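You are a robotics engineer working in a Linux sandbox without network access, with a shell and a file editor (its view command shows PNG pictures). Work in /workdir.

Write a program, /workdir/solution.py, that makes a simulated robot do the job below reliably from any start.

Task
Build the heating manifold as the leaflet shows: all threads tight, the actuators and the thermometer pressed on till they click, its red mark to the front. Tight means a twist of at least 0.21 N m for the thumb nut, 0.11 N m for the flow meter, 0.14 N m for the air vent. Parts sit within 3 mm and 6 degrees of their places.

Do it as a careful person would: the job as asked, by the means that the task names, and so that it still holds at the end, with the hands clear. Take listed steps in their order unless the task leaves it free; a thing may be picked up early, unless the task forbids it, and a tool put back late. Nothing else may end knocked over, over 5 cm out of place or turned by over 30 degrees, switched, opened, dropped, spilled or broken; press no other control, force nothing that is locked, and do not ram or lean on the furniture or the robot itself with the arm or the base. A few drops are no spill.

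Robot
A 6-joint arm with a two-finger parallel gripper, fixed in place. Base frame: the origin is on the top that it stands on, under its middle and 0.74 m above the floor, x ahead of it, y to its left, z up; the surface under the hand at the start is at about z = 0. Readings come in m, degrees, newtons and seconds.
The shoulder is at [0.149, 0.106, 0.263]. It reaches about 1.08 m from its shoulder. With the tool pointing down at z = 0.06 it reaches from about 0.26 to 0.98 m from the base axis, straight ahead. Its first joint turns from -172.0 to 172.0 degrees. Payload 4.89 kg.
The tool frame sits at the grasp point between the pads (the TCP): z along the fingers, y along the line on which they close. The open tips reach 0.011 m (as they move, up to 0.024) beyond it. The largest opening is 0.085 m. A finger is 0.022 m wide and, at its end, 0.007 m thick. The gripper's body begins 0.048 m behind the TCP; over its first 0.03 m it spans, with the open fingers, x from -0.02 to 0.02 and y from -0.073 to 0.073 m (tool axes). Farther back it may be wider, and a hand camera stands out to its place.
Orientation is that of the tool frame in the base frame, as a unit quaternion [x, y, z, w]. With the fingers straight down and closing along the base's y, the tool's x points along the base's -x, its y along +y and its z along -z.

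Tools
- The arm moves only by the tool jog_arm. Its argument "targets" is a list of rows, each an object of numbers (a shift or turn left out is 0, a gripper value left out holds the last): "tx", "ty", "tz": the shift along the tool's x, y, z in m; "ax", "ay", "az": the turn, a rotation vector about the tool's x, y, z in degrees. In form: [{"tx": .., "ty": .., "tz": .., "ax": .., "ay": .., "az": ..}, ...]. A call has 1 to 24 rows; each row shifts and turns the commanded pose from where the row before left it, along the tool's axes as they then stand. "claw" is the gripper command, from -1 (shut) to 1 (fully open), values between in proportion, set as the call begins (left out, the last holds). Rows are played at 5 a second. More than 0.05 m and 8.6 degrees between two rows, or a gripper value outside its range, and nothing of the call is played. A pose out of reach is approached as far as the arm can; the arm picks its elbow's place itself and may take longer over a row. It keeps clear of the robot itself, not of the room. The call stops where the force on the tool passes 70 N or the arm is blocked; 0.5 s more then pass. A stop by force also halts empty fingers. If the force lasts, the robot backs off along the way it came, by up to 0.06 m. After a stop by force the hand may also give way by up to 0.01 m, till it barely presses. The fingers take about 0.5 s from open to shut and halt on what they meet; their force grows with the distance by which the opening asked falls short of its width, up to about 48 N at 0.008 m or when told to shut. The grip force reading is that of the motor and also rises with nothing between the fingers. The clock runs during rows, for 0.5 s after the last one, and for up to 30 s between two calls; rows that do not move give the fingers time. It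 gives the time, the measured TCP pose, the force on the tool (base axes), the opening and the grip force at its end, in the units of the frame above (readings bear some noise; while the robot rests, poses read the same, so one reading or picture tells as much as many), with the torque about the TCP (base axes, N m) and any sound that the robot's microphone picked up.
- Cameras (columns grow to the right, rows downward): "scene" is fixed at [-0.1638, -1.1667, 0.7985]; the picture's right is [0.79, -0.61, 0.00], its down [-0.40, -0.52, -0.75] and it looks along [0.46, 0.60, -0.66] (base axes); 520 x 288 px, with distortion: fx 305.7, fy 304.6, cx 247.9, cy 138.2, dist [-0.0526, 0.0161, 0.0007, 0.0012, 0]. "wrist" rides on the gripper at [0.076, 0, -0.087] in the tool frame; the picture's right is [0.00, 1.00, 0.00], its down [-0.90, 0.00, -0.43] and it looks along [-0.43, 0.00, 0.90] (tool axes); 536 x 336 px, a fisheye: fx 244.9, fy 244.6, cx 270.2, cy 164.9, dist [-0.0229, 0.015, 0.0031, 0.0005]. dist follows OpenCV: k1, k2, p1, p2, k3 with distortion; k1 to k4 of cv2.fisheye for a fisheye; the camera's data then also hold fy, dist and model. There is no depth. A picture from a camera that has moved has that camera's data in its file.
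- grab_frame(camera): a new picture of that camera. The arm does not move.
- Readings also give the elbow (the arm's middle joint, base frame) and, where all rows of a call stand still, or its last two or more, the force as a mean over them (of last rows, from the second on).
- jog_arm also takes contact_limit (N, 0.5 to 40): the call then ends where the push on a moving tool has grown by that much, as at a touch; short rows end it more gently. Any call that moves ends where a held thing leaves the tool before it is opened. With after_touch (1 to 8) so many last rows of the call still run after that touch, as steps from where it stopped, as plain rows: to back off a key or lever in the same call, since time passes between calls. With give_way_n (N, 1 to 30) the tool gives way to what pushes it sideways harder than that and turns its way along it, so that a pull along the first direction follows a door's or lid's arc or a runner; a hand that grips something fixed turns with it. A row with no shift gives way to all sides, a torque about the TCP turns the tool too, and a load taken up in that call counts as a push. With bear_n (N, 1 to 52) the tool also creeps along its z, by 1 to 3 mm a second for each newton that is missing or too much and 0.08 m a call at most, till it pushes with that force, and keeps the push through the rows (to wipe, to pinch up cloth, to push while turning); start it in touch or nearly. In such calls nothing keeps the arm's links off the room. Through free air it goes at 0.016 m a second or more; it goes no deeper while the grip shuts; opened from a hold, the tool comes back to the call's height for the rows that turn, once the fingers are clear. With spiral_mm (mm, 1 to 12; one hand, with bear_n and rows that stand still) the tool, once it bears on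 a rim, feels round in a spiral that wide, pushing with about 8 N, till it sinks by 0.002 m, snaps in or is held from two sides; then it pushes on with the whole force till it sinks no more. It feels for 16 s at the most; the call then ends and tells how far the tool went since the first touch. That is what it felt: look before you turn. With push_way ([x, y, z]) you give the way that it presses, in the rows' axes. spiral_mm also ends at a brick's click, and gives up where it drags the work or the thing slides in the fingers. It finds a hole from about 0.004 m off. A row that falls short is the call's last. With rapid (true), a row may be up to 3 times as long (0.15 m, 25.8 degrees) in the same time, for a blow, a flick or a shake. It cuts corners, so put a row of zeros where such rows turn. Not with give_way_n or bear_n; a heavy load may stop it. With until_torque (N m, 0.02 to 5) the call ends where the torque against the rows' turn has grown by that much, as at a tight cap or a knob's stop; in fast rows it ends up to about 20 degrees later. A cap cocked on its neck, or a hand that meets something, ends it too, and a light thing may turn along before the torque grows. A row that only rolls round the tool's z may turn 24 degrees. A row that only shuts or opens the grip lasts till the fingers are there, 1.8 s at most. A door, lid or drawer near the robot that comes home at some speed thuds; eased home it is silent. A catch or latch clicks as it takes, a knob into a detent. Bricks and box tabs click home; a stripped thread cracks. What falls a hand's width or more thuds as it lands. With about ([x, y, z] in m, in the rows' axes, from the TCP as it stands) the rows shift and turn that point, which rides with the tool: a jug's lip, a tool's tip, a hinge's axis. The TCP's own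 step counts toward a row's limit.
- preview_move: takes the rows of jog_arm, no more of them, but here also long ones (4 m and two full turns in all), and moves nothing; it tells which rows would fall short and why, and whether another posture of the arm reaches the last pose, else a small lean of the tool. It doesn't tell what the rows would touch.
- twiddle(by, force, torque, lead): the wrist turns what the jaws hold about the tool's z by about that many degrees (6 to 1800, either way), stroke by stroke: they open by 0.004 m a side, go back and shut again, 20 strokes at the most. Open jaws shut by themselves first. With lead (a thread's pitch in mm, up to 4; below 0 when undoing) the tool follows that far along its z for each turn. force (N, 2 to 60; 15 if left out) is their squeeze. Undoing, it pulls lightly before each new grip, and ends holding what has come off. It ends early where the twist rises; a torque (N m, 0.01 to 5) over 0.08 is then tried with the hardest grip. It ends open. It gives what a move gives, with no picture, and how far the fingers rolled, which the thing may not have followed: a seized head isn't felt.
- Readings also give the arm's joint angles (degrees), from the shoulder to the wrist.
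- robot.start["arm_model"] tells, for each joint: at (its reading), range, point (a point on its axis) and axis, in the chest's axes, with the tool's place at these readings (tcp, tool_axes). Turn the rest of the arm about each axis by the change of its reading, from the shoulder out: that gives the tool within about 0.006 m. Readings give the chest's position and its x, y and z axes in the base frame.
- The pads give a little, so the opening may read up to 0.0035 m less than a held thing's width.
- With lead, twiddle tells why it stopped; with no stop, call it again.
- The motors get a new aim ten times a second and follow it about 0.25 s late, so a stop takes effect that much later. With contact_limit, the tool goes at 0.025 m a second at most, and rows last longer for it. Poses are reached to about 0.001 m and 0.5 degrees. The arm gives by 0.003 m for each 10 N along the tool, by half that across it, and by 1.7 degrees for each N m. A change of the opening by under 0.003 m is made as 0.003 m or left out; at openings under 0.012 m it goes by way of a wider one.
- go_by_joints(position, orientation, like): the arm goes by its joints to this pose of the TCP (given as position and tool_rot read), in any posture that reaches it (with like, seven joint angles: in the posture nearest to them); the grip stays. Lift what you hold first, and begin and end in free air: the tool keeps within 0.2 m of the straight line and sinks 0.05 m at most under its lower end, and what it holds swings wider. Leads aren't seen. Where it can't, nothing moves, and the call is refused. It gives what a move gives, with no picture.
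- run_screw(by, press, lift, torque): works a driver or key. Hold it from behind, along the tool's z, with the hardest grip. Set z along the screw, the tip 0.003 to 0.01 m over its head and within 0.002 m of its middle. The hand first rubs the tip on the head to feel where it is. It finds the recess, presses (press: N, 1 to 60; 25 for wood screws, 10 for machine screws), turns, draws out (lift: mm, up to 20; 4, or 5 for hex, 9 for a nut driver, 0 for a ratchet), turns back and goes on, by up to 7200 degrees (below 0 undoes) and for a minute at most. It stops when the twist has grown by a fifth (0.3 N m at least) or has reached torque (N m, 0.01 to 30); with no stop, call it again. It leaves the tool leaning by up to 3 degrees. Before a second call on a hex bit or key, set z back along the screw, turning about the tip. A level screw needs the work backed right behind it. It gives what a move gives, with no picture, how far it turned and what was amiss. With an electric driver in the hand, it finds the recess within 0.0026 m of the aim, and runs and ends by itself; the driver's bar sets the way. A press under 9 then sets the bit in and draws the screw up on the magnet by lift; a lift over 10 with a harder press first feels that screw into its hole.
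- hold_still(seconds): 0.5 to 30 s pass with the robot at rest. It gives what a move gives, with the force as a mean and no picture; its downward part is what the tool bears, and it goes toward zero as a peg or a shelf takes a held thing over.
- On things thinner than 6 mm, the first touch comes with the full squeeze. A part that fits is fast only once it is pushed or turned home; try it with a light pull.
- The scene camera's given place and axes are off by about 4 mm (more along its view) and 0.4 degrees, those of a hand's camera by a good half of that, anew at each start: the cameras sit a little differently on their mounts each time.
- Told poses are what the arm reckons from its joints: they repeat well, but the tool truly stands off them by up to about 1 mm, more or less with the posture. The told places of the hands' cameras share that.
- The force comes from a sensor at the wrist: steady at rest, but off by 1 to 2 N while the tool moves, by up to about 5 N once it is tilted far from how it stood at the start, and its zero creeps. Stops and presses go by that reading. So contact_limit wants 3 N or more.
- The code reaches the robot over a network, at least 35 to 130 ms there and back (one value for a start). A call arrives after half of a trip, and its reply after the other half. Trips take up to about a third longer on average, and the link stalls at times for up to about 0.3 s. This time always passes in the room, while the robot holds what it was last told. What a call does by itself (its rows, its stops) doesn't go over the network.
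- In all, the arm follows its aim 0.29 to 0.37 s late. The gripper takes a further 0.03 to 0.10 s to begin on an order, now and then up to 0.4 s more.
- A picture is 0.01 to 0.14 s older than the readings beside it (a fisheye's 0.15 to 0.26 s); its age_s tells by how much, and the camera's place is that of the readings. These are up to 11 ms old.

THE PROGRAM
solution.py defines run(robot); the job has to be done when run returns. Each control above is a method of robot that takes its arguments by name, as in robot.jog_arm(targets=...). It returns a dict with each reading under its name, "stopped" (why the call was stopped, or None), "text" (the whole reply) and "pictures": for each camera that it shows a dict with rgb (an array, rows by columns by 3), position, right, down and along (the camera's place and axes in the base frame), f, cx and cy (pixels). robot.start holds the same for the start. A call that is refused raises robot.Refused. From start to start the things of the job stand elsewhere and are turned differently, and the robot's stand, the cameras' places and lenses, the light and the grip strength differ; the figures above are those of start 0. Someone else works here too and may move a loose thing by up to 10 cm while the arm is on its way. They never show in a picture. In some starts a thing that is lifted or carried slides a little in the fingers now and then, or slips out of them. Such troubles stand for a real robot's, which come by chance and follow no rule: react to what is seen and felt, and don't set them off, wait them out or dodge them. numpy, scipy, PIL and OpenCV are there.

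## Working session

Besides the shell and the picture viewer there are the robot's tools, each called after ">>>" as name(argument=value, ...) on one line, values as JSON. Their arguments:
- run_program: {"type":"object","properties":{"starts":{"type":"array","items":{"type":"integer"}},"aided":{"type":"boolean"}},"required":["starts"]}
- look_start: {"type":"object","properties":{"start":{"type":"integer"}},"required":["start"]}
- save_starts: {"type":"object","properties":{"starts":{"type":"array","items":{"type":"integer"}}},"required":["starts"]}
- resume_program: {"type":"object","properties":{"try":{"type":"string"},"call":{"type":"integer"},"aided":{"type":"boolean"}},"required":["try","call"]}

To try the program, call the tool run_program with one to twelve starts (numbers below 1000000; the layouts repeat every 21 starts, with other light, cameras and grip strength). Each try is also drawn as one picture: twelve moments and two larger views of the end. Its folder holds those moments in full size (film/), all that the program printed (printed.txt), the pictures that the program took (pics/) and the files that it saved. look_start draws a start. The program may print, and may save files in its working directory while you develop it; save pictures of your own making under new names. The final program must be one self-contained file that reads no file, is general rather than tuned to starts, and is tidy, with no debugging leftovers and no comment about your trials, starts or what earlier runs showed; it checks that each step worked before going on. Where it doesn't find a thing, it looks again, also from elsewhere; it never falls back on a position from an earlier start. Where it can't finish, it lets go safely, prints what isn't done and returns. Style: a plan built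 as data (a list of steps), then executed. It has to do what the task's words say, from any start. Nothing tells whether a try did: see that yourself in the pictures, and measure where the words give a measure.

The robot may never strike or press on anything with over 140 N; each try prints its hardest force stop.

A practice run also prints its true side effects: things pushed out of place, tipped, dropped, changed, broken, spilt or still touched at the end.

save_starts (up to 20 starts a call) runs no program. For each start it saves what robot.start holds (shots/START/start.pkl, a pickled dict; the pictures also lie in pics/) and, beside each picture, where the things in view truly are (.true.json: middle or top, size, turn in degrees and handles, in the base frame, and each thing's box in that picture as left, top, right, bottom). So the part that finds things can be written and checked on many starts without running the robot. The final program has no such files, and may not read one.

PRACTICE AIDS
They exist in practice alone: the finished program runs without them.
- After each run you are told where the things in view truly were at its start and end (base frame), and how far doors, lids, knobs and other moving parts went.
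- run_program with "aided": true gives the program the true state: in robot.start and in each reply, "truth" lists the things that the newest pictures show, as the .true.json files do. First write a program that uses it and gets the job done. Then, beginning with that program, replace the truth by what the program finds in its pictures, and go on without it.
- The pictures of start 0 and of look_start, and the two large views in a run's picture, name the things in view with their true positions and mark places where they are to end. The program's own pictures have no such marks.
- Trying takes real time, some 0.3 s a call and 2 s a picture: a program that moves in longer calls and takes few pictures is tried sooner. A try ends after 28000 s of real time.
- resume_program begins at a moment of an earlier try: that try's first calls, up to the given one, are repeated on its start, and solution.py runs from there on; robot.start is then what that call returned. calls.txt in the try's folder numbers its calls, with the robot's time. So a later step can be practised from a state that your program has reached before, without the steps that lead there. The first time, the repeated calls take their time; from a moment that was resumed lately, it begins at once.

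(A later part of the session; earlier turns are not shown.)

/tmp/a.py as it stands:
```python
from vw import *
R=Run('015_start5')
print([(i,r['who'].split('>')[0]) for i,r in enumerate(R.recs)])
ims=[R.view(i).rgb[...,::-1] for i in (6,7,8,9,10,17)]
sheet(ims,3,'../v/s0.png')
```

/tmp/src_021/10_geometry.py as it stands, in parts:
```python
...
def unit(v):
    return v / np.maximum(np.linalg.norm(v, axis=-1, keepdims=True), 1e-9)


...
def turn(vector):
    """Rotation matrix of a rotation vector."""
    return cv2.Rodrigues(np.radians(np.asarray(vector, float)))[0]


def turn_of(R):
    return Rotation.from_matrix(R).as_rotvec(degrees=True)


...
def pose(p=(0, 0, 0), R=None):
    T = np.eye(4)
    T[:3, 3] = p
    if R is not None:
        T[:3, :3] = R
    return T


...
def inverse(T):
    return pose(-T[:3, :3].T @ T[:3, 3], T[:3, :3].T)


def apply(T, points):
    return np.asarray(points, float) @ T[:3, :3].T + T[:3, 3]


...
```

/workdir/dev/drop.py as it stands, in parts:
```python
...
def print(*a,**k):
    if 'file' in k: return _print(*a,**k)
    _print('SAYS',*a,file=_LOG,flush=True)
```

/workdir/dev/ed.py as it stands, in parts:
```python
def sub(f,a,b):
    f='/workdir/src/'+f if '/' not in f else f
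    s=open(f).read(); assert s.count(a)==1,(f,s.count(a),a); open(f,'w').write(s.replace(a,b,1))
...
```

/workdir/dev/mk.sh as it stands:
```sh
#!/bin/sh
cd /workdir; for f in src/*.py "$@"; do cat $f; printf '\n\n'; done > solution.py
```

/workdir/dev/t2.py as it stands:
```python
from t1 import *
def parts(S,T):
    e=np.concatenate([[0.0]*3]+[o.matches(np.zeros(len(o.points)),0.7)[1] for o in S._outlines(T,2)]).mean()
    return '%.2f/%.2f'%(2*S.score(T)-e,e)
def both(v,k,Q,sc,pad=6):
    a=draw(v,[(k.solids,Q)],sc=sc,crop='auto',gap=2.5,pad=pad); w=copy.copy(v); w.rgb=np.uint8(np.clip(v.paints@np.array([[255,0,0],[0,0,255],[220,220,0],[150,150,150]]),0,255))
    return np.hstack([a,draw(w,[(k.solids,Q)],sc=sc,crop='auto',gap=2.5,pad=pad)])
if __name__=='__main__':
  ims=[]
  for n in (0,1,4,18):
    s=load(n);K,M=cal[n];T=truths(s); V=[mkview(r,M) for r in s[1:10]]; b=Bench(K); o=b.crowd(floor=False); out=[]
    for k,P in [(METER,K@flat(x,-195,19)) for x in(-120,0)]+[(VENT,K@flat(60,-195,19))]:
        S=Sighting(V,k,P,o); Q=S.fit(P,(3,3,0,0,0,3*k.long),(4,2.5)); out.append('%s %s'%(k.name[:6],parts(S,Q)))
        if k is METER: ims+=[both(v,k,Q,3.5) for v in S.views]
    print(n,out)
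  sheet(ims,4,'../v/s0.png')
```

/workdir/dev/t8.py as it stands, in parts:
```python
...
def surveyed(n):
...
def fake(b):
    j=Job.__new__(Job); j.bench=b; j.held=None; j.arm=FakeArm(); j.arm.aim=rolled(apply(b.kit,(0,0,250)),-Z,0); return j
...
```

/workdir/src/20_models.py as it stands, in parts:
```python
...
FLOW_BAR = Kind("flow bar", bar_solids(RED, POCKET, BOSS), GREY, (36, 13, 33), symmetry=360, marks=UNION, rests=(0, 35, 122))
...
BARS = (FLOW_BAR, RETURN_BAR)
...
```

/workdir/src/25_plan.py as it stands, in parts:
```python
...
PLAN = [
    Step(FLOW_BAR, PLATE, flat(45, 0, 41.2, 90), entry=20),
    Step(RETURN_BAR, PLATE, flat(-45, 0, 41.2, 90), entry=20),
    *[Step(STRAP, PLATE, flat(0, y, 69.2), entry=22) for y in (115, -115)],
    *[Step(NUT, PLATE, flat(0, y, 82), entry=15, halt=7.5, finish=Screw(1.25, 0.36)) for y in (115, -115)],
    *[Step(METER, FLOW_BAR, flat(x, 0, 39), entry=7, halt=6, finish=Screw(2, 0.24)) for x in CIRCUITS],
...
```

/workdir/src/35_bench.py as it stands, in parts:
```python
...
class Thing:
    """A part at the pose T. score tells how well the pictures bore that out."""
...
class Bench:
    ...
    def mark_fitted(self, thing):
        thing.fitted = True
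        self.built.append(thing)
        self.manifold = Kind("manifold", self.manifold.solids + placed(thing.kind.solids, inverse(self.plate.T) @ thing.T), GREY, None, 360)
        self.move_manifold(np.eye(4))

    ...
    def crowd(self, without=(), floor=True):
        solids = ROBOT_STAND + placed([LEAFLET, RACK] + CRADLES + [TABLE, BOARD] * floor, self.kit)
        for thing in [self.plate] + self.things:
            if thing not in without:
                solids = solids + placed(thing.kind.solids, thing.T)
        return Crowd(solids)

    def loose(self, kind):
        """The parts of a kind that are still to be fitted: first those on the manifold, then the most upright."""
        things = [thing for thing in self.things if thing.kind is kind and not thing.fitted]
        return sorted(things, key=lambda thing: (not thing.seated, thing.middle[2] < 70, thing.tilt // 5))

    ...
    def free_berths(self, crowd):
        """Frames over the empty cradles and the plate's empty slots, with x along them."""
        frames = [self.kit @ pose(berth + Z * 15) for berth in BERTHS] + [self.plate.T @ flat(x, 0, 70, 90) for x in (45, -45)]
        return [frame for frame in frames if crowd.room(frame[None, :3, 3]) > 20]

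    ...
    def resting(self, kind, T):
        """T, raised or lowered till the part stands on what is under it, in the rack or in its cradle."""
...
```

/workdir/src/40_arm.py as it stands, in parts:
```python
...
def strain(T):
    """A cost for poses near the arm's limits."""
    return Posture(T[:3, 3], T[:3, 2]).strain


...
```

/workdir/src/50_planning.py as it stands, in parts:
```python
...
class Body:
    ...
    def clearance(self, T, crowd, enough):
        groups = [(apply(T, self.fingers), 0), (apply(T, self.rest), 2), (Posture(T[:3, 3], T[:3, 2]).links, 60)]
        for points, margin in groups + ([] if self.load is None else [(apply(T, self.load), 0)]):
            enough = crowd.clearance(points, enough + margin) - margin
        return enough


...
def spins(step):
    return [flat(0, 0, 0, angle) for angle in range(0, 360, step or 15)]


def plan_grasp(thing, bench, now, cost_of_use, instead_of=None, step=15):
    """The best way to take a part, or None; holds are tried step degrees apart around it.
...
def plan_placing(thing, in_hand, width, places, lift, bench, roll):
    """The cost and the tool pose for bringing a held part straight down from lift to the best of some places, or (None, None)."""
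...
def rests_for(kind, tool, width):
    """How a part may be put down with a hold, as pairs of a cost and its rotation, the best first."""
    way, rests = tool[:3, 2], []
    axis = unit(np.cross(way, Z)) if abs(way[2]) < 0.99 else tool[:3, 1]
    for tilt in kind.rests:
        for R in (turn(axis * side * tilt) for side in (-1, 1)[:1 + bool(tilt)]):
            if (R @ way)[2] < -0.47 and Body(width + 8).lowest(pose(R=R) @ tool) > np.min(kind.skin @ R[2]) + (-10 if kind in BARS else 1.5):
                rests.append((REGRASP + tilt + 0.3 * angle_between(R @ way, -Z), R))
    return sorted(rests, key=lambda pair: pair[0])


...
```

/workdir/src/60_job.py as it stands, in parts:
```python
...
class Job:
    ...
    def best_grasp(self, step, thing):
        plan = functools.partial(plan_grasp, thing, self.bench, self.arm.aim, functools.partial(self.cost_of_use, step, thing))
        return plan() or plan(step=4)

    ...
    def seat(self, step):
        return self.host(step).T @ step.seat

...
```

```bash
cd /workdir; cat dev/a.py; cat dev/t8.py; cat dev/ed.py; cat dev/dbg.py; cat dev/lg.sh dev/st.sh; ls runs | tail -5
```

```text
from vw import *
from t8 import fake,play,surveyed
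for n,k,i in (('022_start1',0,17),('022_start3',0,17),('022_start16',1,29),('022_start10',1,21)):
    R=Run(n); b=R.bench(i); th=b.loose(BARS[k])[0]; print(n,play(fake(b),PLAN[k],th))
rng=np.random.default_rng(0)
for it in range(16):
    k=it%2; b=surveyed([0,1,2,9][it//2%4]); j=fake(b)
    if k: th=b.loose(FLOW_BAR)[0]; th.T=j.seat(PLAN[0]); b.mark_fitted(th)
    th=b.loose(BARS[k])[0]; c=b.crowd(without=[th],floor=False); roll=rng.choice([60,90,90,116,145,180])*rng.choice([-1,1])
    while True:
        p=np.r_[rng.uniform(-80,130),rng.uniform(0,260),90]; yaw=rng.uniform(0,180); Rs=[turn(Z*yaw)@turn(Y*q)@turn(X*roll) for q in range(-16,17,2)]
        T=min((b.resting(th.kind,b.kit@pose(p-R@th.kind.middle,R)) for R in Rs),key=lambda T:apply(T,th.kind.middle)[2])
        if c.clearance(apply(T,th.kind.skin),1)>-1 and apply(T,th.kind.middle)[2]<85: break
    th.T=T; t0=time.time(); print(k,roll,np.round(apply(inverse(b.kit),th.middle)),round(yaw),play(j,PLAN[k],th),'%.0fs'%(time.time()-t0))
from t1 import *
def surveyed(n):
    f=f'/tmp/bench{n}.pkl'; KIND={k.name:k for k in WANT}
    if not os.path.exists(f):
        s=load(n);K,M=cal[n]; b=Bench(K); b.search([mkview(r,M) for r in s[1:10]],WANT)
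        for r in s[10:]:
            c=np.array(near(r,truths(s))['centre'])*1000; th=min([x for x in b.things if x.kind.name==r['name']],key=lambda x:np.linalg.norm(x.middle-c)); b.refresh(th,[mkview(r,M)])
        print('  ',len(b.things)," | ".join(x for x in report(b,truths(s)) if not(x[-2:] in("d0","d1","d2") or " t0" in x[-3:])))
        pickle.dump((K,[(t.kind.name,t.T) for t in b.things]),open(f,'wb'))
    K,L=pickle.load(open(f,'rb')); b=Bench(K); b.things=[Thing(KIND[k],T) for k,T in L]; return b
class FakeArm: pass
def fake(b):
    j=Job.__new__(Job); j.bench=b; j.held=None; j.arm=FakeArm(); j.arm.aim=rolled(apply(b.kit,(0,0,250)),-Z,0); return j
def route(j,goal,opening,load=None):
    r=next((r for m in (15,5) for r in routes(j.arm.aim,goal,Body(opening,load),j.bench.crowd(without=[j.held]),apply(j.bench.kit,(-40,0,0)),m,70,40)),None); j.arm.aim=goal; return '' if r else ' NOROUTE'
def play(j,st,th):
    b=j.bench; out=''
    for _ in range(4):
        use=functools.partial(j.cost_of_use,st,th); g=j.best_grasp(st,th)
        if g is None: return out+' NONE t%.0f %s'%(th.tilt,np.round(apply(inverse(b.kit),th.middle)))
        if g.grip.cost>20 or g.use>30: out+=' t%.0f l%d c%d/%.0f'%(th.tilt,g.grip.lean,g.grip.cost,g.use)
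        out+=route(j,g.tool@pose(-Z*45),g.opening); j.arm.aim=g.lifted; j.held=th; H=inverse(g.grip.tool); load=apply(H,st.kind.skin[::3])
        T=j.placing(st,th,H,g.grip.width,roll_of(j.arm.aim))[1]
        if T is not None:
            out+=route(j,shifted(T,Z*(st.entry+18-st.halt)),g.grip.width,load); j.held=None; j.arm.aim=shifted(T,Z*(st.entry+28)); return out
        T=next(plan_resting(th,H,g.grip.width,b,j.arm.aim,use),None)
        if T is None: j.held=None; return out+' NOREST'
        out+=route(j,shifted(T,Z*20),g.grip.width,load); j.held=None; th.T=T@H; j.arm.aim=shifted(T,Z*30); out+=' rest t%.0f %s'%(th.tilt,np.round(apply(inverse(b.kit),th.middle))[:2])
        if th.tilt<75 and 0 in th.kind.rests and th.kind not in BARS: th.T=b.resting(th.kind,pose(th.T[:3,3],swing(th.T[:3,2],Z)@th.T[:3,:3]))
    return out+' LOOP'
if __name__=='__main__':
  for n in map(int,sys.argv[1:]):
    b=surveyed(n); j=fake(b); out=[]; t0=time.time()
    for st in PLAN:
        if not b.loose(st.kind): out.append('MISSING'); continue
        th=b.loose(st.kind)[0]; o=play(j,st,th)
        if o: out.append(st.kind.name[:6]+o)
        th.T=j.seat(st); b.mark_fitted(th)
    print(n,'%.0f s'%(time.time()-t0),' | '.join(out))
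def sub(f,a,b):
    f='/workdir/src/'+f if '/' not in f else f
    s=open(f).read(); assert s.count(a)==1,(f,s.count(a),a); open(f,'w').write(s.replace(a,b,1))
def cut(f,a,b,new):
    """replace from the start of a up to the start of b"""
    f='/workdir/src/'+f if '/' not in f else f
    s=open(f).read(); assert s.count(a)==1,(f,s.count(a),a); i=s.index(a); j=len(s) if b is None else s.index(b,i); open(f,'w').write(s[:i]+new+s[j:])
import re,pickle,time,sys,traceback
PATIENCE=2400
_LOG=open('log.txt','w'); _VIEWS=[]; _S={'calls':0,'job':None,'truth':[]}
_SKIP=('clock','position','tool_rot','force','moment','opening','grip_force','joint angles','elbow','joints allow','chest','mean force')
def log(*a): print(*a,file=_LOG,flush=True)
def _r(v,n=1): return np.round(np.asarray(v,float),n).tolist()
def _kit(p): return apply(inverse(_S['job'].bench.kit),p) if _S['job'] and _S['job'].bench else p
def _who(): return '>'.join(f.name for f in traceback.extract_stack() if f.filename.endswith('solution.py') and f.name in _NAMES)
_NAMES={k for c in (Job,Arm) for k in vars(c)}-{'do','attempt','_note','jog','__init__'}
_note0=Arm._note
def _n(self,reply):
    _note0(self,reply); _S['calls']+=1
    if _S['calls']>4000: raise SystemError('too many calls')
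    t=' ; '.join(l for l in reply['text'].split('\n') if not l.startswith(_SKIP+('stops so far',))).replace("the force on the tool changed by as much as was asked; the commanded pose now lies on the row's line, as far along as the tool got",'touch')
    log(' #%d t%.0f'%(_S['calls']-1,reply['clock']),_who(),_r(_kit(self.T[:3,3])),'r%.0f l%.0f'%(roll_of(self.T),angle_between(self.T[:3,2],-Z)),'F',_r(self.force,0),'w%.1f/%.0f'%(self.opening,self.squeeze),t)
    return reply
Arm._note=_n
_cf=Arm.can_follow
def _c(self,poses):
    _S['calls']+=1; some = [poses[k] for k in np.unique(np.linspace(0, len(poses) - 1, 24).round().astype(int))]
    t=self.robot.preview_move(targets=rows_through(self.aim, some))["text"]
    if "fall short" in t: log('  PREVIEW',_r(poses[-1][:3,3],0),_r(poses[-1][:3,2],2),re.sub(r'(\d+, )+','..',t)[:130])
    return "fall short" not in t
Arm.can_follow=_c
def _l(self):
    r=self.robot.grab_frame(camera='wrist'); _S['calls']+=1; _S['truth']=r.get('truth',[]); j=_S['job']; p=dict(r['pictures']['wrist']); p['rgb']=None
    _VIEWS.append(dict(who=_who(),call=_S['calls']-1,pic=p,tool=self.T,opening=self.opening,mount=self.mount,gains=self.gains,truth=_S['truth'],step=_S.get('step'),
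        kit=j.bench and j.bench.kit,plate=j.bench and j.bench.plate.T,things=j.bench and [(t.kind.name,t.T,t.fitted,t is j.held) for t in j.bench.things],in_hand=j.in_hand if j.held else None))
    log(' #%d look %d'%(_S['calls']-1,len(_VIEWS)-1),_who())
    _S['view']=View(r['pictures']['wrist'],self.mount,self.gains,self.T,self.opening); return _S['view']
Arm.look=_l
def _true(kind,T):
    mid=apply(T,(10,0,16.9) if kind in BARS else kind.middle); c=[t for t in _S['truth'] if t['name']==kind.name]
    if not c: return 'no truth'
    t=min(c,key=lambda t:np.linalg.norm(np.array(t['centre'])*1000-mid))
    return 'true-est %s tilt %.0f/%s'%(_r(np.array(t['centre'])*1000-mid),angle_between(T[:3,2],Z),t['tilt'])
def _after(cls,name,f):
    old=getattr(cls,name)
    def new(self,*a,**k):
        out=old(self,*a,**k); f(self,out,*a,**k); return out
    setattr(cls,name,new)
_after(Job,'__init__',lambda s,o,*a:_S.update(job=s))
_after(Bench,'refresh',lambda s,o,th,v:log('  refresh',th.kind.name,'%.2f'%getattr(th,'score',0),_r(_kit(th.middle),0),_true(th.kind,th.T)))
_after(Bench,'search',lambda s,o,v,w,*a,**k:log('  search',len(v),'missing',[k.name for k in s.missing(w)],' | '.join('%s %.2f %s t%.0f'%(t.kind.name[:6],getattr(t,'score',0),_r(_kit(t.middle),0),t.tilt) for t in s.things if t.kind in w and not t.fitted)))
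_after(Job,'find_kit',lambda s,o:log('  kit',_r(s.bench.kit[:3,3]),'%.2f'%heading(s.bench.kit[:3,0]),'mount',_r(s.arm.mount[:3,3]),_r(turn_of(s.arm.mount[:3,:3]),2)))
_after(Job,'take',lambda s,o,th,g:log('  took lean',g.grip.lean,'cost',g.grip.cost,'in hand',_r(s.in_hand[:3,3])))
_after(Job,'check_hold',lambda s,o,v:log('  hold',_r(s.in_hand[:3,3]),'lean %.1f'%angle_between(s.in_hand[:3,2],-Z),_true(s.held.kind,v.tool@s.in_hand)))
_after(Bench,'track_manifold',lambda s,o,v,h,held:log('  host',o,_r(_kit(h.T[:3,3]),2),'%.2f'%wrap(heading(h.T[:3,0])-heading(s.kit[:3,0])),_true(h.kind,h.T)))
def _mark(s,th):
    if th.kind is not THERMOMETER: return ''
    M=toward_mark(_S['view'],th.T); m='mark %s'%(M if M is None else '%.1f'%wrap(180+heading(M[:3,0])-heading(s.bench.plate.T[:3,0]))); print(m); return m
_after(Job,'confirm',lambda s,o,st,th:log('  confirm %.2f'%th.score,_true(th.kind,th.T),_mark(s,th)))
_after(Bench,'sits',lambda s,o,th,*a:o or log('  sits no %.2f'%th.score))
_do=Job.do
def _d(self,step):
    _S['step']=[k for k,s in enumerate(PLAN) if s is step][0]; log('STEP',_S['step'],step.kind.name,'cpu %.0f'%time.process_time()); return _do(self,step)
Job.do=_d
_print=print
def print(*a,**k):
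    if 'file' not in k: _print('SAYS',*a,file=_LOG,flush=True); a=('[%s #%d]'%(_S.get('step'),_S['calls']),)+a
    _print(*a,**k)
_run=run
def run(robot):
    try: _run(robot)
    finally:
        pickle.dump(_VIEWS,open('views.pkl','wb')); print('cpu %.0f'%time.process_time())
#!/bin/sh
# lg.sh run_start from to : compact log
awk -v a=$2 -v b=$3 '{ if ($1 ~ /^#/) n=substr($1,2)+0; if (n>=a && n<=b) print }' /workdir/runs/$1/log.txt | grep -v "survey>look_at" | sed 's/>follow//; s/\.0\([],]\)/\1/g; s/-0\([],]\)/0\1/g; s/, /,/g; s/the commanded pose is now the measured one//' | cut -c1-${4:-200}
#!/bin/sh
# st.sh run step [width] [lines]: events of one step
awk -v s=$2 '/^STEP/{on=($2==s)} on' /workdir/runs/$1/log.txt | awk '/^ #/{n=$1; if ($2=="look") l=$3; if ($0 ~ /claw|passed its limit|twiddle|press/ && $0 !~ /recover>claw|let_go>claw/) print; next} {print (/refresh|search|sits/ ? " v" l : "") $0}' | sed 's/>follow//; s/\.0\([],]\)/\1/g; s/-0\([],]\)/0\1/g; s/, /,/g; s/the commanded pose is now the measured one//; s/  */ /g; s/^SAYS [a-z ]*:/!!/; s/refresh [a-z ]*/r /; s/fetch>//' | cut -c1-${3:-130} | head -${4:-45}
022_start15
022_start16
022_start3
022_start8
022_start9
```

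```bash
cd /workdir; export OMP_NUM_THREADS=1 OPENBLAS_NUM_THREADS=1; dev/mk.sh; cd dev; cat > e.py <<'EOF'
from vw import *
from t8 import fake,play,surveyed
rng=np.random.default_rng(0)
for it in range(6):
    k=it%2; b=surveyed([0,1,2,9][it//2%4]); j=fake(b)
    if k: th=b.loose(FLOW_BAR)[0]; th.T=j.seat(PLAN[0]); b.mark_fitted(th)
    th=b.loose(BARS[k])[0]; c=b.crowd(without=[th],floor=False); roll=rng.choice([145,180])*rng.choice([-1,1])
    while True:
        p=np.r_[rng.uniform(-80,130),rng.uniform(0,260),90]; yaw=rng.uniform(0,180); Rs=[turn(Z*yaw)@turn(Y*q)@turn(X*roll) for q in range(-16,17,2)]
        T=min((b.resting(th.kind,b.kit@pose(p-R@th.kind.middle,R)) for R in Rs),key=lambda T:apply(T,th.kind.middle)[2])
        if c.clearance(apply(T,th.kind.skin),1)>-1 and apply(T,th.kind.middle)[2]<85: break
    th.T=T; st=PLAN[k]; g=j.best_grasp(st,th)
    if g is None: print('none'); continue
    print(k,roll,'grip',g.grip.lean,g.grip.cost,g.use,np.round(g.grip.tool[:3,2],2))
    rs=rests_for(th.kind,g.grip.tool,g.grip.width); print([(round(c),np.round(turn_of(R))) for c,R in rs])
    H=inverse(g.grip.tool); j.held=th; others=b.crowd(without=[th],floor=False); spots=b.free_berths(others); print(len(spots))
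    for (cost,R) in rs:
      for spot in spots:
        nearby = [[spot @ spin @ pose(Y * off - R @ th.kind.middle, R) for off in (0, -5, 5, -10, 10)] for spin in spins(180)]
        places = [min((b.resting(th.kind, T) for T in some), key=lambda T: round(T[2, 3])) for some in nearby]
        T = plan_placing(th, H, g.grip.width, places, 30, b, 0)[1]
        if T is None: print('  no placing'); continue
        g2=plan_grasp(Thing(th.kind,T@H),b,T,functools.partial(j.cost_of_use,st,th),th)
        print('  strain',strain(T),g2 and (g2.grip.lean,g2.grip.cost,g2.use))
EOF
python e.py
```

```text
0 180 grip 0 150 199.4 [-0. -0.  1.]
[(199, array([  0., 122.,   0.])), (199, array([  -0., -122.,   -0.]))]
3
  strain 0.0 (0, 150, 199.4)
  strain 0.0 (0, 150, 199.4)
  strain 0.0 (0, 150, 199.4)
  strain 0.0 (0, 150, 199.4)
  strain 0.0 (0, 150, 199.4)
  strain 0.0 (0, 150, 199.4)
1 145 grip 90 121 111.5 [-0. -1.  0.]
[(112, array([35., -0.,  0.])), (192, array([122.,  -0.,   0.]))]
3
  strain 0.0 (0, 0, 0.2624597633616331)
  strain 0.0 (6, 6, 0.24892544929297633)
  strain 21.100380860671635 None
  no placing
  strain 0.0 (90, 121, 111.5)
  no placing
0 -180 grip 0 150 199.4 [0. 0. 1.]
[(199, array([  -0., -122.,    0.])), (199, array([  0., 122.,  -0.]))]
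3
  strain 0.0 (0, 150, 199.4)
  strain 0.0 (0, 150, 199.4)
  strain 0.0 (0, 150, 199.4)
  strain 0.0 (0, 150, 199.4)
  strain 0.0 (0, 150, 199.4)
  strain 0.0 (0, 150, 199.4)
1 -145 grip 0 150 199.4 [0. 0. 1.]
[(199, array([  -0., -122.,    0.])), (199, array([  0., 122.,  -0.]))]
3
  strain 0.0 (0, 150, 199.4)
  strain 0.0 (0, 150, 199.4)
  strain 0.0 (0, 150, 199.4)
  strain 0.0 (0, 150, 199.4)
  no placing
  strain 0.0 (0, 150, 199.4)
0 180 grip 0 150 199.4 [0. 0. 1.]
[(199, array([  -0., -122.,    0.])), (199, array([  0., 122.,  -0.]))]
3
  strain 0.0 (0, 150, 199.4)
  strain 0.0 (0, 150, 199.4)
  strain 0.0 (0, 150, 199.4)
  no placing
  strain 0.0 (0, 150, 199.4)
  strain 0.0 (0, 150, 199.4)
1 -180 grip 0 150 199.4 [0. 0. 1.]
[(199, array([  -0., -122.,    0.])), (199, array([  0., 122.,  -0.]))]
3
  strain 0.0 (0, 150, 199.4)
  strain 0.0 (0, 150, 199.4)
  strain 0.0 (0, 150, 199.4)
  no placing
  no placing
  strain 0.0 (0, 150, 199.4)
```

```bash
cd /workdir; export OMP_NUM_THREADS=1 OPENBLAS_NUM_THREADS=1; cd dev; python - <<'EOF'
from ed import *
sub('50_planning.py',"    axis = unit(np.cross(way, Z)) if abs(way[2]) < 0.99 else tool[:3, 1]\n","    axis = X if kind.long else unit(np.cross(way, Z)) if abs(way[2]) < 0.99 else tool[:3, 1]\n")
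EOF
cd ..; dev/mk.sh; cd dev; timeout 560 python a.py
```

```text
022_start1  NONE t146 [119. 133.  38.]
022_start3  t91 l90 c121/112 rest t35 [55.  0.]
022_start16  t116 l90 c121/112 rest t35 [  7. 245.]
022_start10  t21 l30 c57/0
0 180 [-23.  11.  40.] 3  t178 l0 c150/199 rest t122 [55.  0.] t122 l90 c121/112 NOROUTE rest t35 [55. -0.] 2s
1 90 [ 34. 243.  59.] 147  t90 l90 c121/112 rest t35 [  7. 324.] 0s
0 -145 [ 72. 137.  69.] 56  t145 l0 c150/199 rest t122 [-55.   0.] t122 l90 c121/112 NOROUTE rest t35 [-55.   0.] 2s
1 -90 [107. 243.  77.] 64  t90 l90 c121/112 rest t35 [  7. 244.] 0s
0 145 [-12. 155.  76.] 61  NONE t143 [-12. 155.  76.] 0s
1 -145 [107.  59.  67.] 112  t142 l6 c156/199 rest t122 [  7. 240.] t122 l90 c121/112 NOROUTE rest t35 [  7. 324.] 2s
0 -60 [-17. 175.  79.] 36  t60 l90 c127/112 rest t35 [-55.   0.] 0s
1 145 [129. 247.  72.] 83  t145 l0 c150/199 rest t122 [  7. 239.] t122 l90 c121/112 NOROUTE rest t35 [  7. 324.] t35 l6 c21/0 2s
0 180 [ 24. 138.  71.] 141  NONE t172 [ 24. 138.  71.] 0s
1 -60 [-56. 190.  80.] 167  t60 l90 c121/112 rest t35 [  7. 244.] 0s
0 145 [-77. 225.  60.] 177  t143 l0 c150/199 rest t122 [-55.   0.] t122 l90 c121/112 NOROUTE rest t35 [-55.   0.] 2s
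1 145 [-71. 190.  74.] 111  t145 l90 c121/112 rest t35 [  7. 324.] 0s
0 -116 [71.  4. 68.] 136  t115 l90 c121/112 rest t35 [-55.   0.] 0s
1 60 [-66.  90.  75.] 77  NONE t61 [-66.  90.  75.] 0s
0 180 [38. 67. 54.] 44  t168 l0 c150/199 rest t122 [-55.  -0.] t122 l90 c121/112 NOROUTE rest t35 [-55.   0.] 3s
1 90 [  7. 216.  65.] 2  t90 l90 c121/112 rest t35 [  7. 244.] 0s
```

```bash
cd /workdir; dev/mk.sh dev/dbg.py; python -c "import ast;ast.parse(open('solution.py').read())"
```

```text
(no output)
```

>>> run_program(starts=[1,8,10,11,15,16,18,19], aided=true)

```text
start 1: the program ran to its end; ended at 1407 s after 534 calls; force stops 0; side effects: none; picture: runs/023_start1/film.png
truly, at the start (base frame, m): flow bar middle [0.318, -0.225, 0.052], turned 0.0 degrees; return bar middle [0.318, -0.145, 0.051], turned 0.0 degrees; clamp strap middle [0.237, -0.065, 0.019], turned -90.0 degrees; clamp strap middle [0.444, -0.014, 0.013], turned 22.0 degrees; lock ring middle [0.234, -0.725, 0.023], turned -136.0 degrees; adapter ring middle [0.068, -0.704, 0.006], turned -30.0 degrees; lock ring middle [0.126, -0.51, 0.015], turned -56.0 degrees; adapter ring middle [0.48, -0.858, 0.018], turned -86.0 degrees; lock ring middle [0.35, -0.712, 0.023], turned -12.0 degrees; adapter ring middle [0.405, -0.787, 0.018], turned 175.0 degrees; thumb nut middle [0.489, -0.791, 0.02], turned -58.0 degrees; thumb nut middle [0.322, -0.788, 0.02], turned -85.0 degrees; flow meter middle [0.2, -0.665, 0.05], turned -90.0 degrees; valve actuator middle [0.23, -0.87, 0.038], turned -90.0 degrees; flow meter middle [0.26, -0.665, 0.05], turned -90.0 degrees; valve actuator middle [0.32, -0.87, 0.038], turned -90.0 degrees
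truly, at the end (base frame, m): flow bar middle [0.365, -0.46, 0.058], turned -90.0 degrees; return bar middle [0.275, -0.46, 0.056], turned -90.0 degrees; clamp strap middle [0.319, -0.354, 0.075], turned -90.0 degrees; clamp strap middle [0.321, -0.584, 0.075], turned -90.0 degrees; lock ring middle [0.365, -0.444, 0.089], turned -120.0 degrees; lock ring middle [0.365, -0.543, 0.089], turned 90.0 degrees; lock ring middle [0.366, -0.494, 0.089], turned -12.0 degrees; thumb nut middle [0.319, -0.354, 0.09], turned 26.0 degrees; thumb nut middle [0.32, -0.584, 0.09], turned 0.0 degrees; flow meter middle [0.365, -0.444, 0.111], turned 48.0 degrees; valve actuator middle [0.275, -0.444, 0.107], turned -75.0 degrees; flow meter middle [0.365, -0.544, 0.111], turned 43.0 degrees; valve actuator middle [0.275, -0.494, 0.107], turned -75.0 degrees; flow meter middle [0.365, -0.494, 0.111], turned 36.0 degrees; valve actuator middle [0.275, -0.544, 0.107], turned 41.0 degrees; air vent middle [0.275, -0.394, 0.109], turned 33.0 degrees
[13 #381] mark None
[19 #535] cpu 36

start 8: the program ran to its end; ended at 1483 s after 594 calls; force stops 0; side effects: none; picture: runs/023_start8/film.png
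truly, at the start (base frame, m): flow bar middle [0.318, -0.275, 0.052], turned 0.0 degrees; return bar middle [0.318, -0.195, 0.051], turned 0.0 degrees; clamp strap middle [0.237, -0.115, 0.019], turned -90.0 degrees; clamp strap middle [0.433, -0.064, 0.013], turned -172.0 degrees; lock ring middle [0.124, -0.804, 0.011], turned -37.0 degrees; adapter ring middle [0.051, -0.617, 0.006], turned -90.0 degrees; lock ring middle [0.167, -0.599, 0.023], turned -160.0 degrees; adapter ring middle [0.32, -0.847, 0.018], turned -90.0 degrees; lock ring middle [0.319, -0.78, 0.023], turned -90.0 degrees; adapter ring middle [0.427, -0.84, 0.018], turned 72.0 degrees; thumb nut middle [0.367, -0.774, 0.02], turned -156.0 degrees; thumb nut middle [0.486, -0.923, 0.02], turned -113.0 degrees; flow meter middle [0.2, -0.715, 0.05], turned -90.0 degrees; valve actuator middle [0.239, -0.919, 0.038], turned 13.0 degrees; flow meter middle [0.26, -0.715, 0.05], turned -90.0 degrees; valve actuator middle [0.32, -0.92, 0.038], turned -90.0 degrees
truly, at the end (base frame, m): flow bar middle [0.364, -0.51, 0.058], turned -90.0 degrees; return bar middle [0.275, -0.511, 0.056], turned -90.0 degrees; clamp strap middle [0.319, -0.405, 0.075], turned -89.0 degrees; clamp strap middle [0.32, -0.635, 0.075], turned 90.0 degrees; lock ring middle [0.364, -0.494, 0.089], turned -8.0 degrees; lock ring middle [0.364, -0.594, 0.089], turned -133.0 degrees; lock ring middle [0.364, -0.544, 0.089], turned -75.0 degrees; thumb nut middle [0.319, -0.635, 0.09], turned -97.0 degrees; thumb nut middle [0.319, -0.405, 0.09], turned 38.0 degrees; flow meter middle [0.364, -0.495, 0.111], turned 45.0 degrees; valve actuator middle [0.275, -0.495, 0.107], turned 13.0 degrees; flow meter middle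 [0.364, -0.545, 0.111], turned 31.0 degrees; valve actuator middle [0.274, -0.545, 0.107], turned -90.0 degrees; flow meter middle [0.364, -0.595, 0.111], turned 33.0 degrees; valve actuator middle [0.274, -0.595, 0.107], turned -105.0 degrees; air vent middle [0.275, -0.445, 0.109], turned 33.0 degrees
[3 #111] clamp strap: it isn't where it was
[5 #181] thumb nut: the fingers missed it
[5 #191] thumb nut: the fingers missed it
[5 #214] thumb nut: the fingers missed it
[13 #433] mark None
[19 #595] cpu 45

start 10: the program ran to its end; ended at 1462 s after 594 calls; force stops 0; side effects: none; picture: runs/023_start10/film.png
truly, at the start (base frame, m): flow bar middle [0.318, -0.275, 0.052], turned 0.0 degrees; return bar middle [0.318, -0.195, 0.051], turned 0.0 degrees; clamp strap middle [0.237, -0.115, 0.019], turned -90.0 degrees; clamp strap middle [0.456, -0.076, 0.01], turned -107.0 degrees; lock ring middle [0.106, -0.646, 0.011], turned -92.0 degrees; adapter ring middle [0.002, -0.864, 0.006], turned -14.0 degrees; lock ring middle [0.115, -0.711, 0.011], turned -48.0 degrees; adapter ring middle [0.32, -0.847, 0.018], turned -90.0 degrees; lock ring middle [0.31, -0.762, 0.023], turned 0.0 degrees; adapter ring middle [0.446, -0.853, 0.018], turned -166.0 degrees; thumb nut middle [0.385, -0.798, 0.02], turned -109.0 degrees; thumb nut middle [0.448, -0.78, 0.02], turned -90.0 degrees; flow meter middle [0.2, -0.715, 0.05], turned -90.0 degrees; valve actuator middle [0.246, -0.923, 0.038], turned 90.0 degrees; flow meter middle [0.26, -0.715, 0.05], turned -90.0 degrees; valve actuator middle [0.32, -0.92, 0.038], turned -90.0 degrees
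truly, at the end (base frame, m): flow bar middle [0.365, -0.51, 0.058], turned -90.0 degrees; return bar middle [0.275, -0.51, 0.056], turned -90.0 degrees; clamp strap middle [0.319, -0.404, 0.075], turned -90.0 degrees; clamp strap middle [0.319, -0.635, 0.075], turned -90.0 degrees; lock ring middle [0.365, -0.594, 0.089], turned -62.0 degrees; lock ring middle [0.365, -0.544, 0.089], turned -15.0 degrees; lock ring middle [0.365, -0.494, 0.089], turned 15.0 degrees; thumb nut middle [0.319, -0.405, 0.09], turned -20.0 degrees; thumb nut middle [0.32, -0.635, 0.09], turned 3.0 degrees; flow meter middle [0.365, -0.495, 0.111], turned 45.0 degrees; valve actuator middle [0.275, -0.595, 0.107], turned 87.0 degrees; flow meter middle [0.365, -0.595, 0.111], turned 30.0 degrees; valve actuator middle [0.275, -0.495, 0.107], turned -91.0 degrees; flow meter middle [0.365, -0.545, 0.111], turned 31.0 degrees; valve actuator middle [0.275, -0.545, 0.107], turned -163.0 degrees; air vent middle [0.275, -0.445, 0.109], turned 32.0 degrees
[13 #369] mark 0.5
[16 #425] adapter ring: it slipped out of the fingers
[17 #469] valve actuator: it slipped out of the fingers
[19 #553] valve actuator: it slipped out of the fingers
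[19 #595] cpu 34

start 11: the program ran to its end; ended at 1521 s after 595 calls; force stops 0; side effects: none; picture: runs/023_start11/film.png
truly, at the start (base frame, m): flow bar middle [0.318, -0.175, 0.052], turned 0.0 degrees; return bar middle [0.318, -0.095, 0.051], turned 0.0 degrees; clamp strap middle [0.237, -0.015, 0.019], turned -90.0 degrees; clamp strap middle [0.429, 0.006, 0.013], turned 140.0 degrees; lock ring middle [0.182, -0.391, 0.023], turned 27.0 degrees; adapter ring middle [0.144, -0.703, 0.016], turned -57.0 degrees; lock ring middle [0.106, -0.395, 0.011], turned 38.0 degrees; adapter ring middle [0.32, -0.747, 0.018], turned -90.0 degrees; lock ring middle [0.319, -0.68, 0.023], turned -90.0 degrees; adapter ring middle [0.432, -0.754, 0.018], turned -102.0 degrees; thumb nut middle [0.446, -0.701, 0.02], turned -6.0 degrees; thumb nut middle [0.499, -0.72, 0.013], turned -144.0 degrees; flow meter middle [0.2, -0.615, 0.05], turned -90.0 degrees; valve actuator middle [0.218, -0.81, 0.038], turned 6.0 degrees; flow meter middle [0.26, -0.615, 0.05], turned -90.0 degrees; valve actuator middle [0.32, -0.82, 0.038], turned -90.0 degrees
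truly, at the end (base frame, m): flow bar middle [0.365, -0.409, 0.058], turned -89.0 degrees; return bar middle [0.275, -0.41, 0.056], turned -90.0 degrees; clamp strap middle [0.319, -0.304, 0.075], turned -90.0 degrees; clamp strap middle [0.321, -0.534, 0.075], turned 90.0 degrees; lock ring middle [0.366, -0.444, 0.089], turned 42.0 degrees; lock ring middle [0.367, -0.494, 0.089], turned -4.0 degrees; lock ring middle [0.365, -0.393, 0.089], turned -75.0 degrees; thumb nut middle [0.319, -0.304, 0.09], turned 85.0 degrees; thumb nut middle [0.321, -0.534, 0.09], turned -19.0 degrees; flow meter middle [0.366, -0.444, 0.111], turned 49.0 degrees; valve actuator middle [0.275, -0.394, 0.107], turned 22.0 degrees; flow meter middle [0.366, -0.494, 0.111], turned 34.0 degrees; valve actuator middle [0.275, -0.444, 0.107], turned -75.0 degrees; flow meter middle [0.365, -0.394, 0.111], turned 27.0 degrees; valve actuator middle [0.276, -0.494, 0.107], turned -75.0 degrees; air vent middle [0.274, -0.344, 0.109], turned 32.0 degrees
[11 #326] lock ring: it isn't where it was
[13 #413] mark None
[19 #596] cpu 43

start 15: the program ran to its end; ended at 1495 s after 568 calls; force stops 0; side effects: none; picture: runs/023_start15/film.png
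truly, at the start (base frame, m): flow bar middle [0.318, -0.275, 0.052], turned 0.0 degrees; return bar middle [0.318, -0.195, 0.051], turned 0.0 degrees; clamp strap middle [0.245, -0.069, 0.013], turned 14.0 degrees; clamp strap middle [0.435, -0.068, 0.013], turned -129.0 degrees; lock ring middle [0.097, -0.526, 0.011], turned -53.0 degrees; adapter ring middle [0.168, -0.54, 0.018], turned -161.0 degrees; lock ring middle [0.126, -0.689, 0.015], turned 87.0 degrees; adapter ring middle [0.391, -0.853, 0.018], turned -174.0 degrees; lock ring middle [0.319, -0.78, 0.023], turned -90.0 degrees; adapter ring middle [0.473, -0.884, 0.018], turned 175.0 degrees; thumb nut middle [0.477, -0.823, 0.02], turned 92.0 degrees; thumb nut middle [0.432, -0.775, 0.02], turned -76.0 degrees; flow meter middle [0.2, -0.715, 0.05], turned -90.0 degrees; valve actuator middle [0.23, -0.92, 0.038], turned -90.0 degrees; flow meter middle [0.26, -0.715, 0.05], turned -90.0 degrees; valve actuator middle [0.32, -0.92, 0.038], turned -90.0 degrees
truly, at the end (base frame, m): flow bar middle [0.366, -0.509, 0.058], turned -90.0 degrees; return bar middle [0.275, -0.51, 0.056], turned -90.0 degrees; clamp strap middle [0.32, -0.404, 0.075], turned 91.0 degrees; clamp strap middle [0.322, -0.633, 0.075], turned -89.0 degrees; lock ring middle [0.366, -0.543, 0.089], turned -23.0 degrees; lock ring middle [0.366, -0.593, 0.089], turned 120.0 degrees; lock ring middle [0.366, -0.493, 0.089], turned -75.0 degrees; thumb nut middle [0.32, -0.404, 0.09], turned -88.0 degrees; thumb nut middle [0.321, -0.634, 0.09], turned 30.0 degrees; flow meter middle [0.366, -0.494, 0.111], turned 48.0 degrees; valve actuator middle [0.275, -0.544, 0.107], turned -90.0 degrees; flow meter middle [0.366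, -0.594, 0.111], turned 32.0 degrees; valve actuator middle [0.276, -0.594, 0.107], turned -90.0 degrees; flow meter middle [0.366, -0.544, 0.111], turned 32.0 degrees; valve actuator middle [0.275, -0.494, 0.107], turned -105.0 degrees; air vent middle [0.275, -0.444, 0.109], turned 34.0 degrees
[13 #399] mark 0.8
[19 #569] cpu 35

start 16: the program ran to its end; ended at 1397 s after 528 calls; force stops 0; side effects: none; picture: runs/023_start16/film.png
truly, at the start (base frame, m): flow bar middle [0.318, -0.275, 0.052], turned 0.0 degrees; return bar middle [0.318, -0.195, 0.051], turned 0.0 degrees; clamp strap middle [0.254, -0.331, 0.019], turned 97.0 degrees; clamp strap middle [0.394, -0.086, 0.013], turned 167.0 degrees; lock ring middle [0.113, -0.803, 0.011], turned -87.0 degrees; adapter ring middle [0.093, -0.624, 0.006], turned 178.0 degrees; lock ring middle [0.164, -0.789, 0.023], turned -19.0 degrees; adapter ring middle [0.321, -0.769, 0.018], turned 166.0 degrees; lock ring middle [0.487, -0.836, 0.023], turned 41.0 degrees; adapter ring middle [0.392, -0.832, 0.018], turned 10.0 degrees; thumb nut middle [0.386, -0.78, 0.02], turned -90.0 degrees; thumb nut middle [0.448, -0.78, 0.02], turned -90.0 degrees; flow meter middle [0.2, -0.715, 0.05], turned -90.0 degrees; valve actuator middle [0.23, -0.92, 0.038], turned -90.0 degrees; flow meter middle [0.26, -0.715, 0.05], turned -90.0 degrees; valve actuator middle [0.31, -0.905, 0.038], turned 60.0 degrees
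truly, at the end (base frame, m): flow bar middle [0.365, -0.51, 0.058], turned -90.0 degrees; return bar middle [0.275, -0.51, 0.056], turned -90.0 degrees; clamp strap middle [0.32, -0.405, 0.075], turned 90.0 degrees; clamp strap middle [0.32, -0.635, 0.075], turned 90.0 degrees; lock ring middle [0.366, -0.594, 0.089], turned -56.0 degrees; lock ring middle [0.365, -0.545, 0.089], turned -4.0 degrees; lock ring middle [0.365, -0.494, 0.089], turned 40.0 degrees; thumb nut middle [0.32, -0.634, 0.09], turned 4.0 degrees; thumb nut middle [0.32, -0.404, 0.09], turned 0.0 degrees; flow meter middle [0.365, -0.495, 0.111], turned 45.0 degrees; valve actuator middle [0.275, -0.494, 0.107], turned -90.0 degrees; flow meter middle [0.365, -0.545, 0.111], turned 32.0 degrees; valve actuator middle [0.274, -0.544, 0.107], turned 61.0 degrees; flow meter middle [0.365, -0.595, 0.111], turned 33.0 degrees; valve actuator middle [0.274, -0.594, 0.107], turned -52.0 degrees; air vent middle [0.275, -0.444, 0.109], turned 23.0 degrees
[13 #368] mark None
[19 #529] cpu 34

start 18: the program ran to its end; ended at 19 s after 12 calls; force stops 0; side effects: none; picture: runs/023_start18/film.png
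truly, at the start (base frame, m): flow bar middle [0.419, 0.03, 0.052], turned 45.0 degrees; return bar middle [0.362, 0.087, 0.051], turned 45.0 degrees; clamp strap middle [0.249, 0.086, 0.019], turned -45.0 degrees; clamp strap middle [0.416, 0.261, 0.013], turned 159.0 degrees; lock ring middle [0.576, -0.39, 0.011], turned 49.0 degrees; adapter ring middle [0.735, -0.429, 0.018], turned 165.0 degrees; lock ring middle [0.44, -0.27, 0.015], turned 130.0 degrees; adapter ring middle [0.8, -0.384, 0.018], turned -131.0 degrees; lock ring middle [1.026, -0.291, 0.015], turned -48.0 degrees; adapter ring middle [0.885, -0.218, 0.018], turned -67.0 degrees; thumb nut middle [0.958, -0.291, 0.02], turned -115.0 degrees; thumb nut middle [0.82, -0.295, 0.02], turned -72.0 degrees; flow meter middle [0.647, -0.364, 0.05], turned -45.0 degrees; valve actuator middle [0.813, -0.488, 0.038], turned -45.0 degrees; flow meter middle [0.689, -0.322, 0.05], turned -45.0 degrees; valve actuator middle [0.877, -0.424, 0.038], turned -45.0 degrees
truly, at the end (base frame, m): flow bar middle [0.419, 0.03, 0.052], turned 45.0 degrees; return bar middle [0.362, 0.087, 0.051], turned 45.0 degrees; clamp strap middle [0.249, 0.086, 0.019], turned -45.0 degrees; clamp strap middle [0.416, 0.261, 0.013], turned 159.0 degrees; lock ring middle [0.576, -0.39, 0.011], turned 49.0 degrees; adapter ring middle [0.735, -0.429, 0.018], turned 165.0 degrees; lock ring middle [0.44, -0.27, 0.015], turned 130.0 degrees; adapter ring middle [0.8, -0.384, 0.018], turned -131.0 degrees; lock ring middle [1.026, -0.291, 0.015], turned -48.0 degrees; adapter ring middle [0.885, -0.218, 0.018], turned -67.0 degrees; thumb nut middle [0.958, -0.291, 0.02], turned -115.0 degrees; thumb nut middle [0.82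, -0.295, 0.02], turned -72.0 degrees; flow meter middle [0.647, -0.364, 0.05], turned -45.0 degrees; valve actuator middle [0.813, -0.488, 0.038], turned -45.0 degrees; flow meter middle [0.689, -0.322, 0.05], turned -45.0 degrees; valve actuator middle [0.877, -0.424, 0.038], turned -45.0 degrees
[None #11] Stopped: the base plate is nowhere to be seen. Not fitted: flow bar, return bar, clamp strap, clamp strap, thumb nut, thumb nut, flow meter, flow meter, flow meter, lock ring, lock ring, lock ring, air vent, thermometer, adapter ring, adapter ring, adapter ring, valve actuator, valve actuator, valve actuator
[None #13] cpu 2

start 19: the program ran to its end; ended at 1459 s after 567 calls; force stops 0; side effects: none; picture: runs/023_start19/film.png
truly, at the start (base frame, m): flow bar middle [0.318, -0.225, 0.052], turned 0.0 degrees; return bar middle [0.318, -0.145, 0.051], turned 0.0 degrees; clamp strap middle [0.269, -0.045, 0.013], turned 29.0 degrees; clamp strap middle [0.419, -0.059, 0.019], turned -103.0 degrees; lock ring middle [0.109, -0.645, 0.011], turned 128.0 degrees; adapter ring middle [0.033, -0.723, 0.006], turned 170.0 degrees; lock ring middle [0.176, -0.473, 0.023], turned 57.0 degrees; adapter ring middle [0.284, -0.805, 0.018], turned -171.0 degrees; lock ring middle [0.282, -0.713, 0.023], turned 120.0 degrees; adapter ring middle [0.346, -0.723, 0.018], turned -120.0 degrees; thumb nut middle [0.506, -0.831, 0.014], turned -84.0 degrees; thumb nut middle [0.448, -0.73, 0.02], turned -90.0 degrees; flow meter middle [0.2, -0.665, 0.05], turned -90.0 degrees; valve actuator middle [0.247, -0.884, 0.038], turned -178.0 degrees; flow meter middle [0.26, -0.665, 0.05], turned -90.0 degrees; valve actuator middle [0.32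, -0.87, 0.038], turned -90.0 degrees
truly, at the end (base frame, m): flow bar middle [0.365, -0.46, 0.058], turned -90.0 degrees; return bar middle [0.274, -0.46, 0.056], turned -90.0 degrees; clamp strap middle [0.32, -0.585, 0.075], turned 90.0 degrees; clamp strap middle [0.319, -0.355, 0.075], turned -90.0 degrees; lock ring middle [0.365, -0.495, 0.089], turned 159.0 degrees; lock ring middle [0.365, -0.444, 0.089], turned 72.0 degrees; lock ring middle [0.365, -0.544, 0.089], turned 135.0 degrees; thumb nut middle [0.32, -0.585, 0.09], turned 36.0 degrees; thumb nut middle [0.32, -0.355, 0.09], turned -2.0 degrees; flow meter middle [0.365, -0.445, 0.111], turned 45.0 degrees; valve actuator middle [0.274, -0.444, 0.107], turned -163.0 degrees; flow meter middle [0.365, -0.495, 0.111], turned 31.0 degrees; valve actuator middle [0.274, -0.494, 0.107], turned -75.0 degrees; flow meter middle [0.365, -0.545, 0.111], turned 30.0 degrees; valve actuator middle [0.274, -0.544, 0.107], turned -105.0 degrees; air vent middle [0.274, -0.394, 0.109], turned 34.0 degrees
[13 #402] mark 0.2
[19 #568] cpu 37
```

```bash
cd /workdir; cat runs/023_start18/log.txt | cut -c1-200; ls runs/023_start18/pics; cat dev/vw.py
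```

```text
 #0 t0  [451.4, 183.9, 287.3] r7 l0 F [0.0, 0.0, 0.0] w85.2/0 
 #1 t1 find_kit>swing_to>follow [451.4, 183.9, 287.4] r7 l0 F [0.0, -0.0, -0.0] w85.2/0 
 #2 t2 find_kit>follow [451.0, 184.3, 400.1] r7 l0 F [-0.0, -0.0, -0.0] w0.0/32 
 #3 t5 find_kit>follow [450.1, -300.2, 480.3] r-0 l0 F [0.0, 0.0, 0.0] w0.0/32 
 #4 look 0 find_kit
 #5 t8 find_kit>follow [300.0, -549.7, 480.6] r-0 l0 F [0.0, 0.0, -0.0] w0.0/33 
 #6 look 1 find_kit
 #7 t13 find_kit>follow [549.3, 50.9, 480.5] r-0 l0 F [0.0, 0.0, 0.0] w0.0/32 
 #8 look 2 find_kit
 #9 t16 find_kit>follow [399.9, 350.5, 480.3] r0 l0 F [0.0, -0.0, 0.0] w0.0/33 
 #10 look 3 find_kit
SAYS Stopped: the base plate is nowhere to be seen. Not fitted: flow bar, return bar, clamp strap, clamp strap, thumb nut, thumb nut, flow meter, flow meter, flow meter, lock ring, lock ring, lock rin
 #11 t18 stand_clear>follow [399.8, 349.9, 520.7] r0 l0 F [0.0, 0.0, 0.0] w0.0/32 
 #12 t19 stand_clear>follow [399.8, 349.9, 520.6] r0 l0 F [0.0, 0.0, -0.0] w0.0/32 
SAYS cpu 2
000_scene.json
000_scene.png
000_wrist.json
000_wrist.png
005_wrist.json
005_wrist.png
007_wrist.json
007_wrist.png
010_wrist.json
010_wrist.png
012_wrist.json
012_wrist.png
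from t2 import *
KIND={k.name:k for k in WANT}
class Run:
    def __init__(s,name):
        s.dir=glob.glob(f'/workdir/runs/{name}')[0]; s.recs=pickle.load(open(s.dir+'/views.pkl','rb')); s.files=sorted(glob.glob(s.dir+'/pics/*_wrist.png'),key=lambda f:int(f.split('/')[-1].split('_')[0]))[1:]; assert len(s.files)==len(s.recs),(len(s.files),len(s.recs))
    def view(s,i):
        r=s.recs[i]; p=dict(r['pic']); p['rgb']=cv2.imread(s.files[i])[...,::-1].copy()
        m=next((q['mount'] for q in s.recs[i:] if q['kit'] is not None),r['mount'])
        if not hasattr(s,'gains'):
            s.gains=np.ones(3); i0=next(i for i,q in enumerate(s.recs) if q['kit'] is not None); s.gains=white_balance([s.view(j) for j in range(i0-4,i0)],s.recs[i0]['kit'])
        return View(p,m,s.gains,r['tool'],r['opening'])
    def bench(s,i):
        r=s.recs[i]; b=Bench(r['kit']); b.move_manifold(r["plate"]@inverse(b.plate.T))
        for k,T,f,h in r['things']:
            t=Thing(KIND[k],T); t.held=h; b.things.append(t); f and b.mark_fitted(t)
        return b
    def target(s,i,b):
        r=s.recs[i]; aim=apply(r['tool'],(0,0,70)); return min([t for t in b.things if t.kind is PLAN[r['step']].kind],key=lambda t:np.linalg.norm(t.middle-aim))
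```

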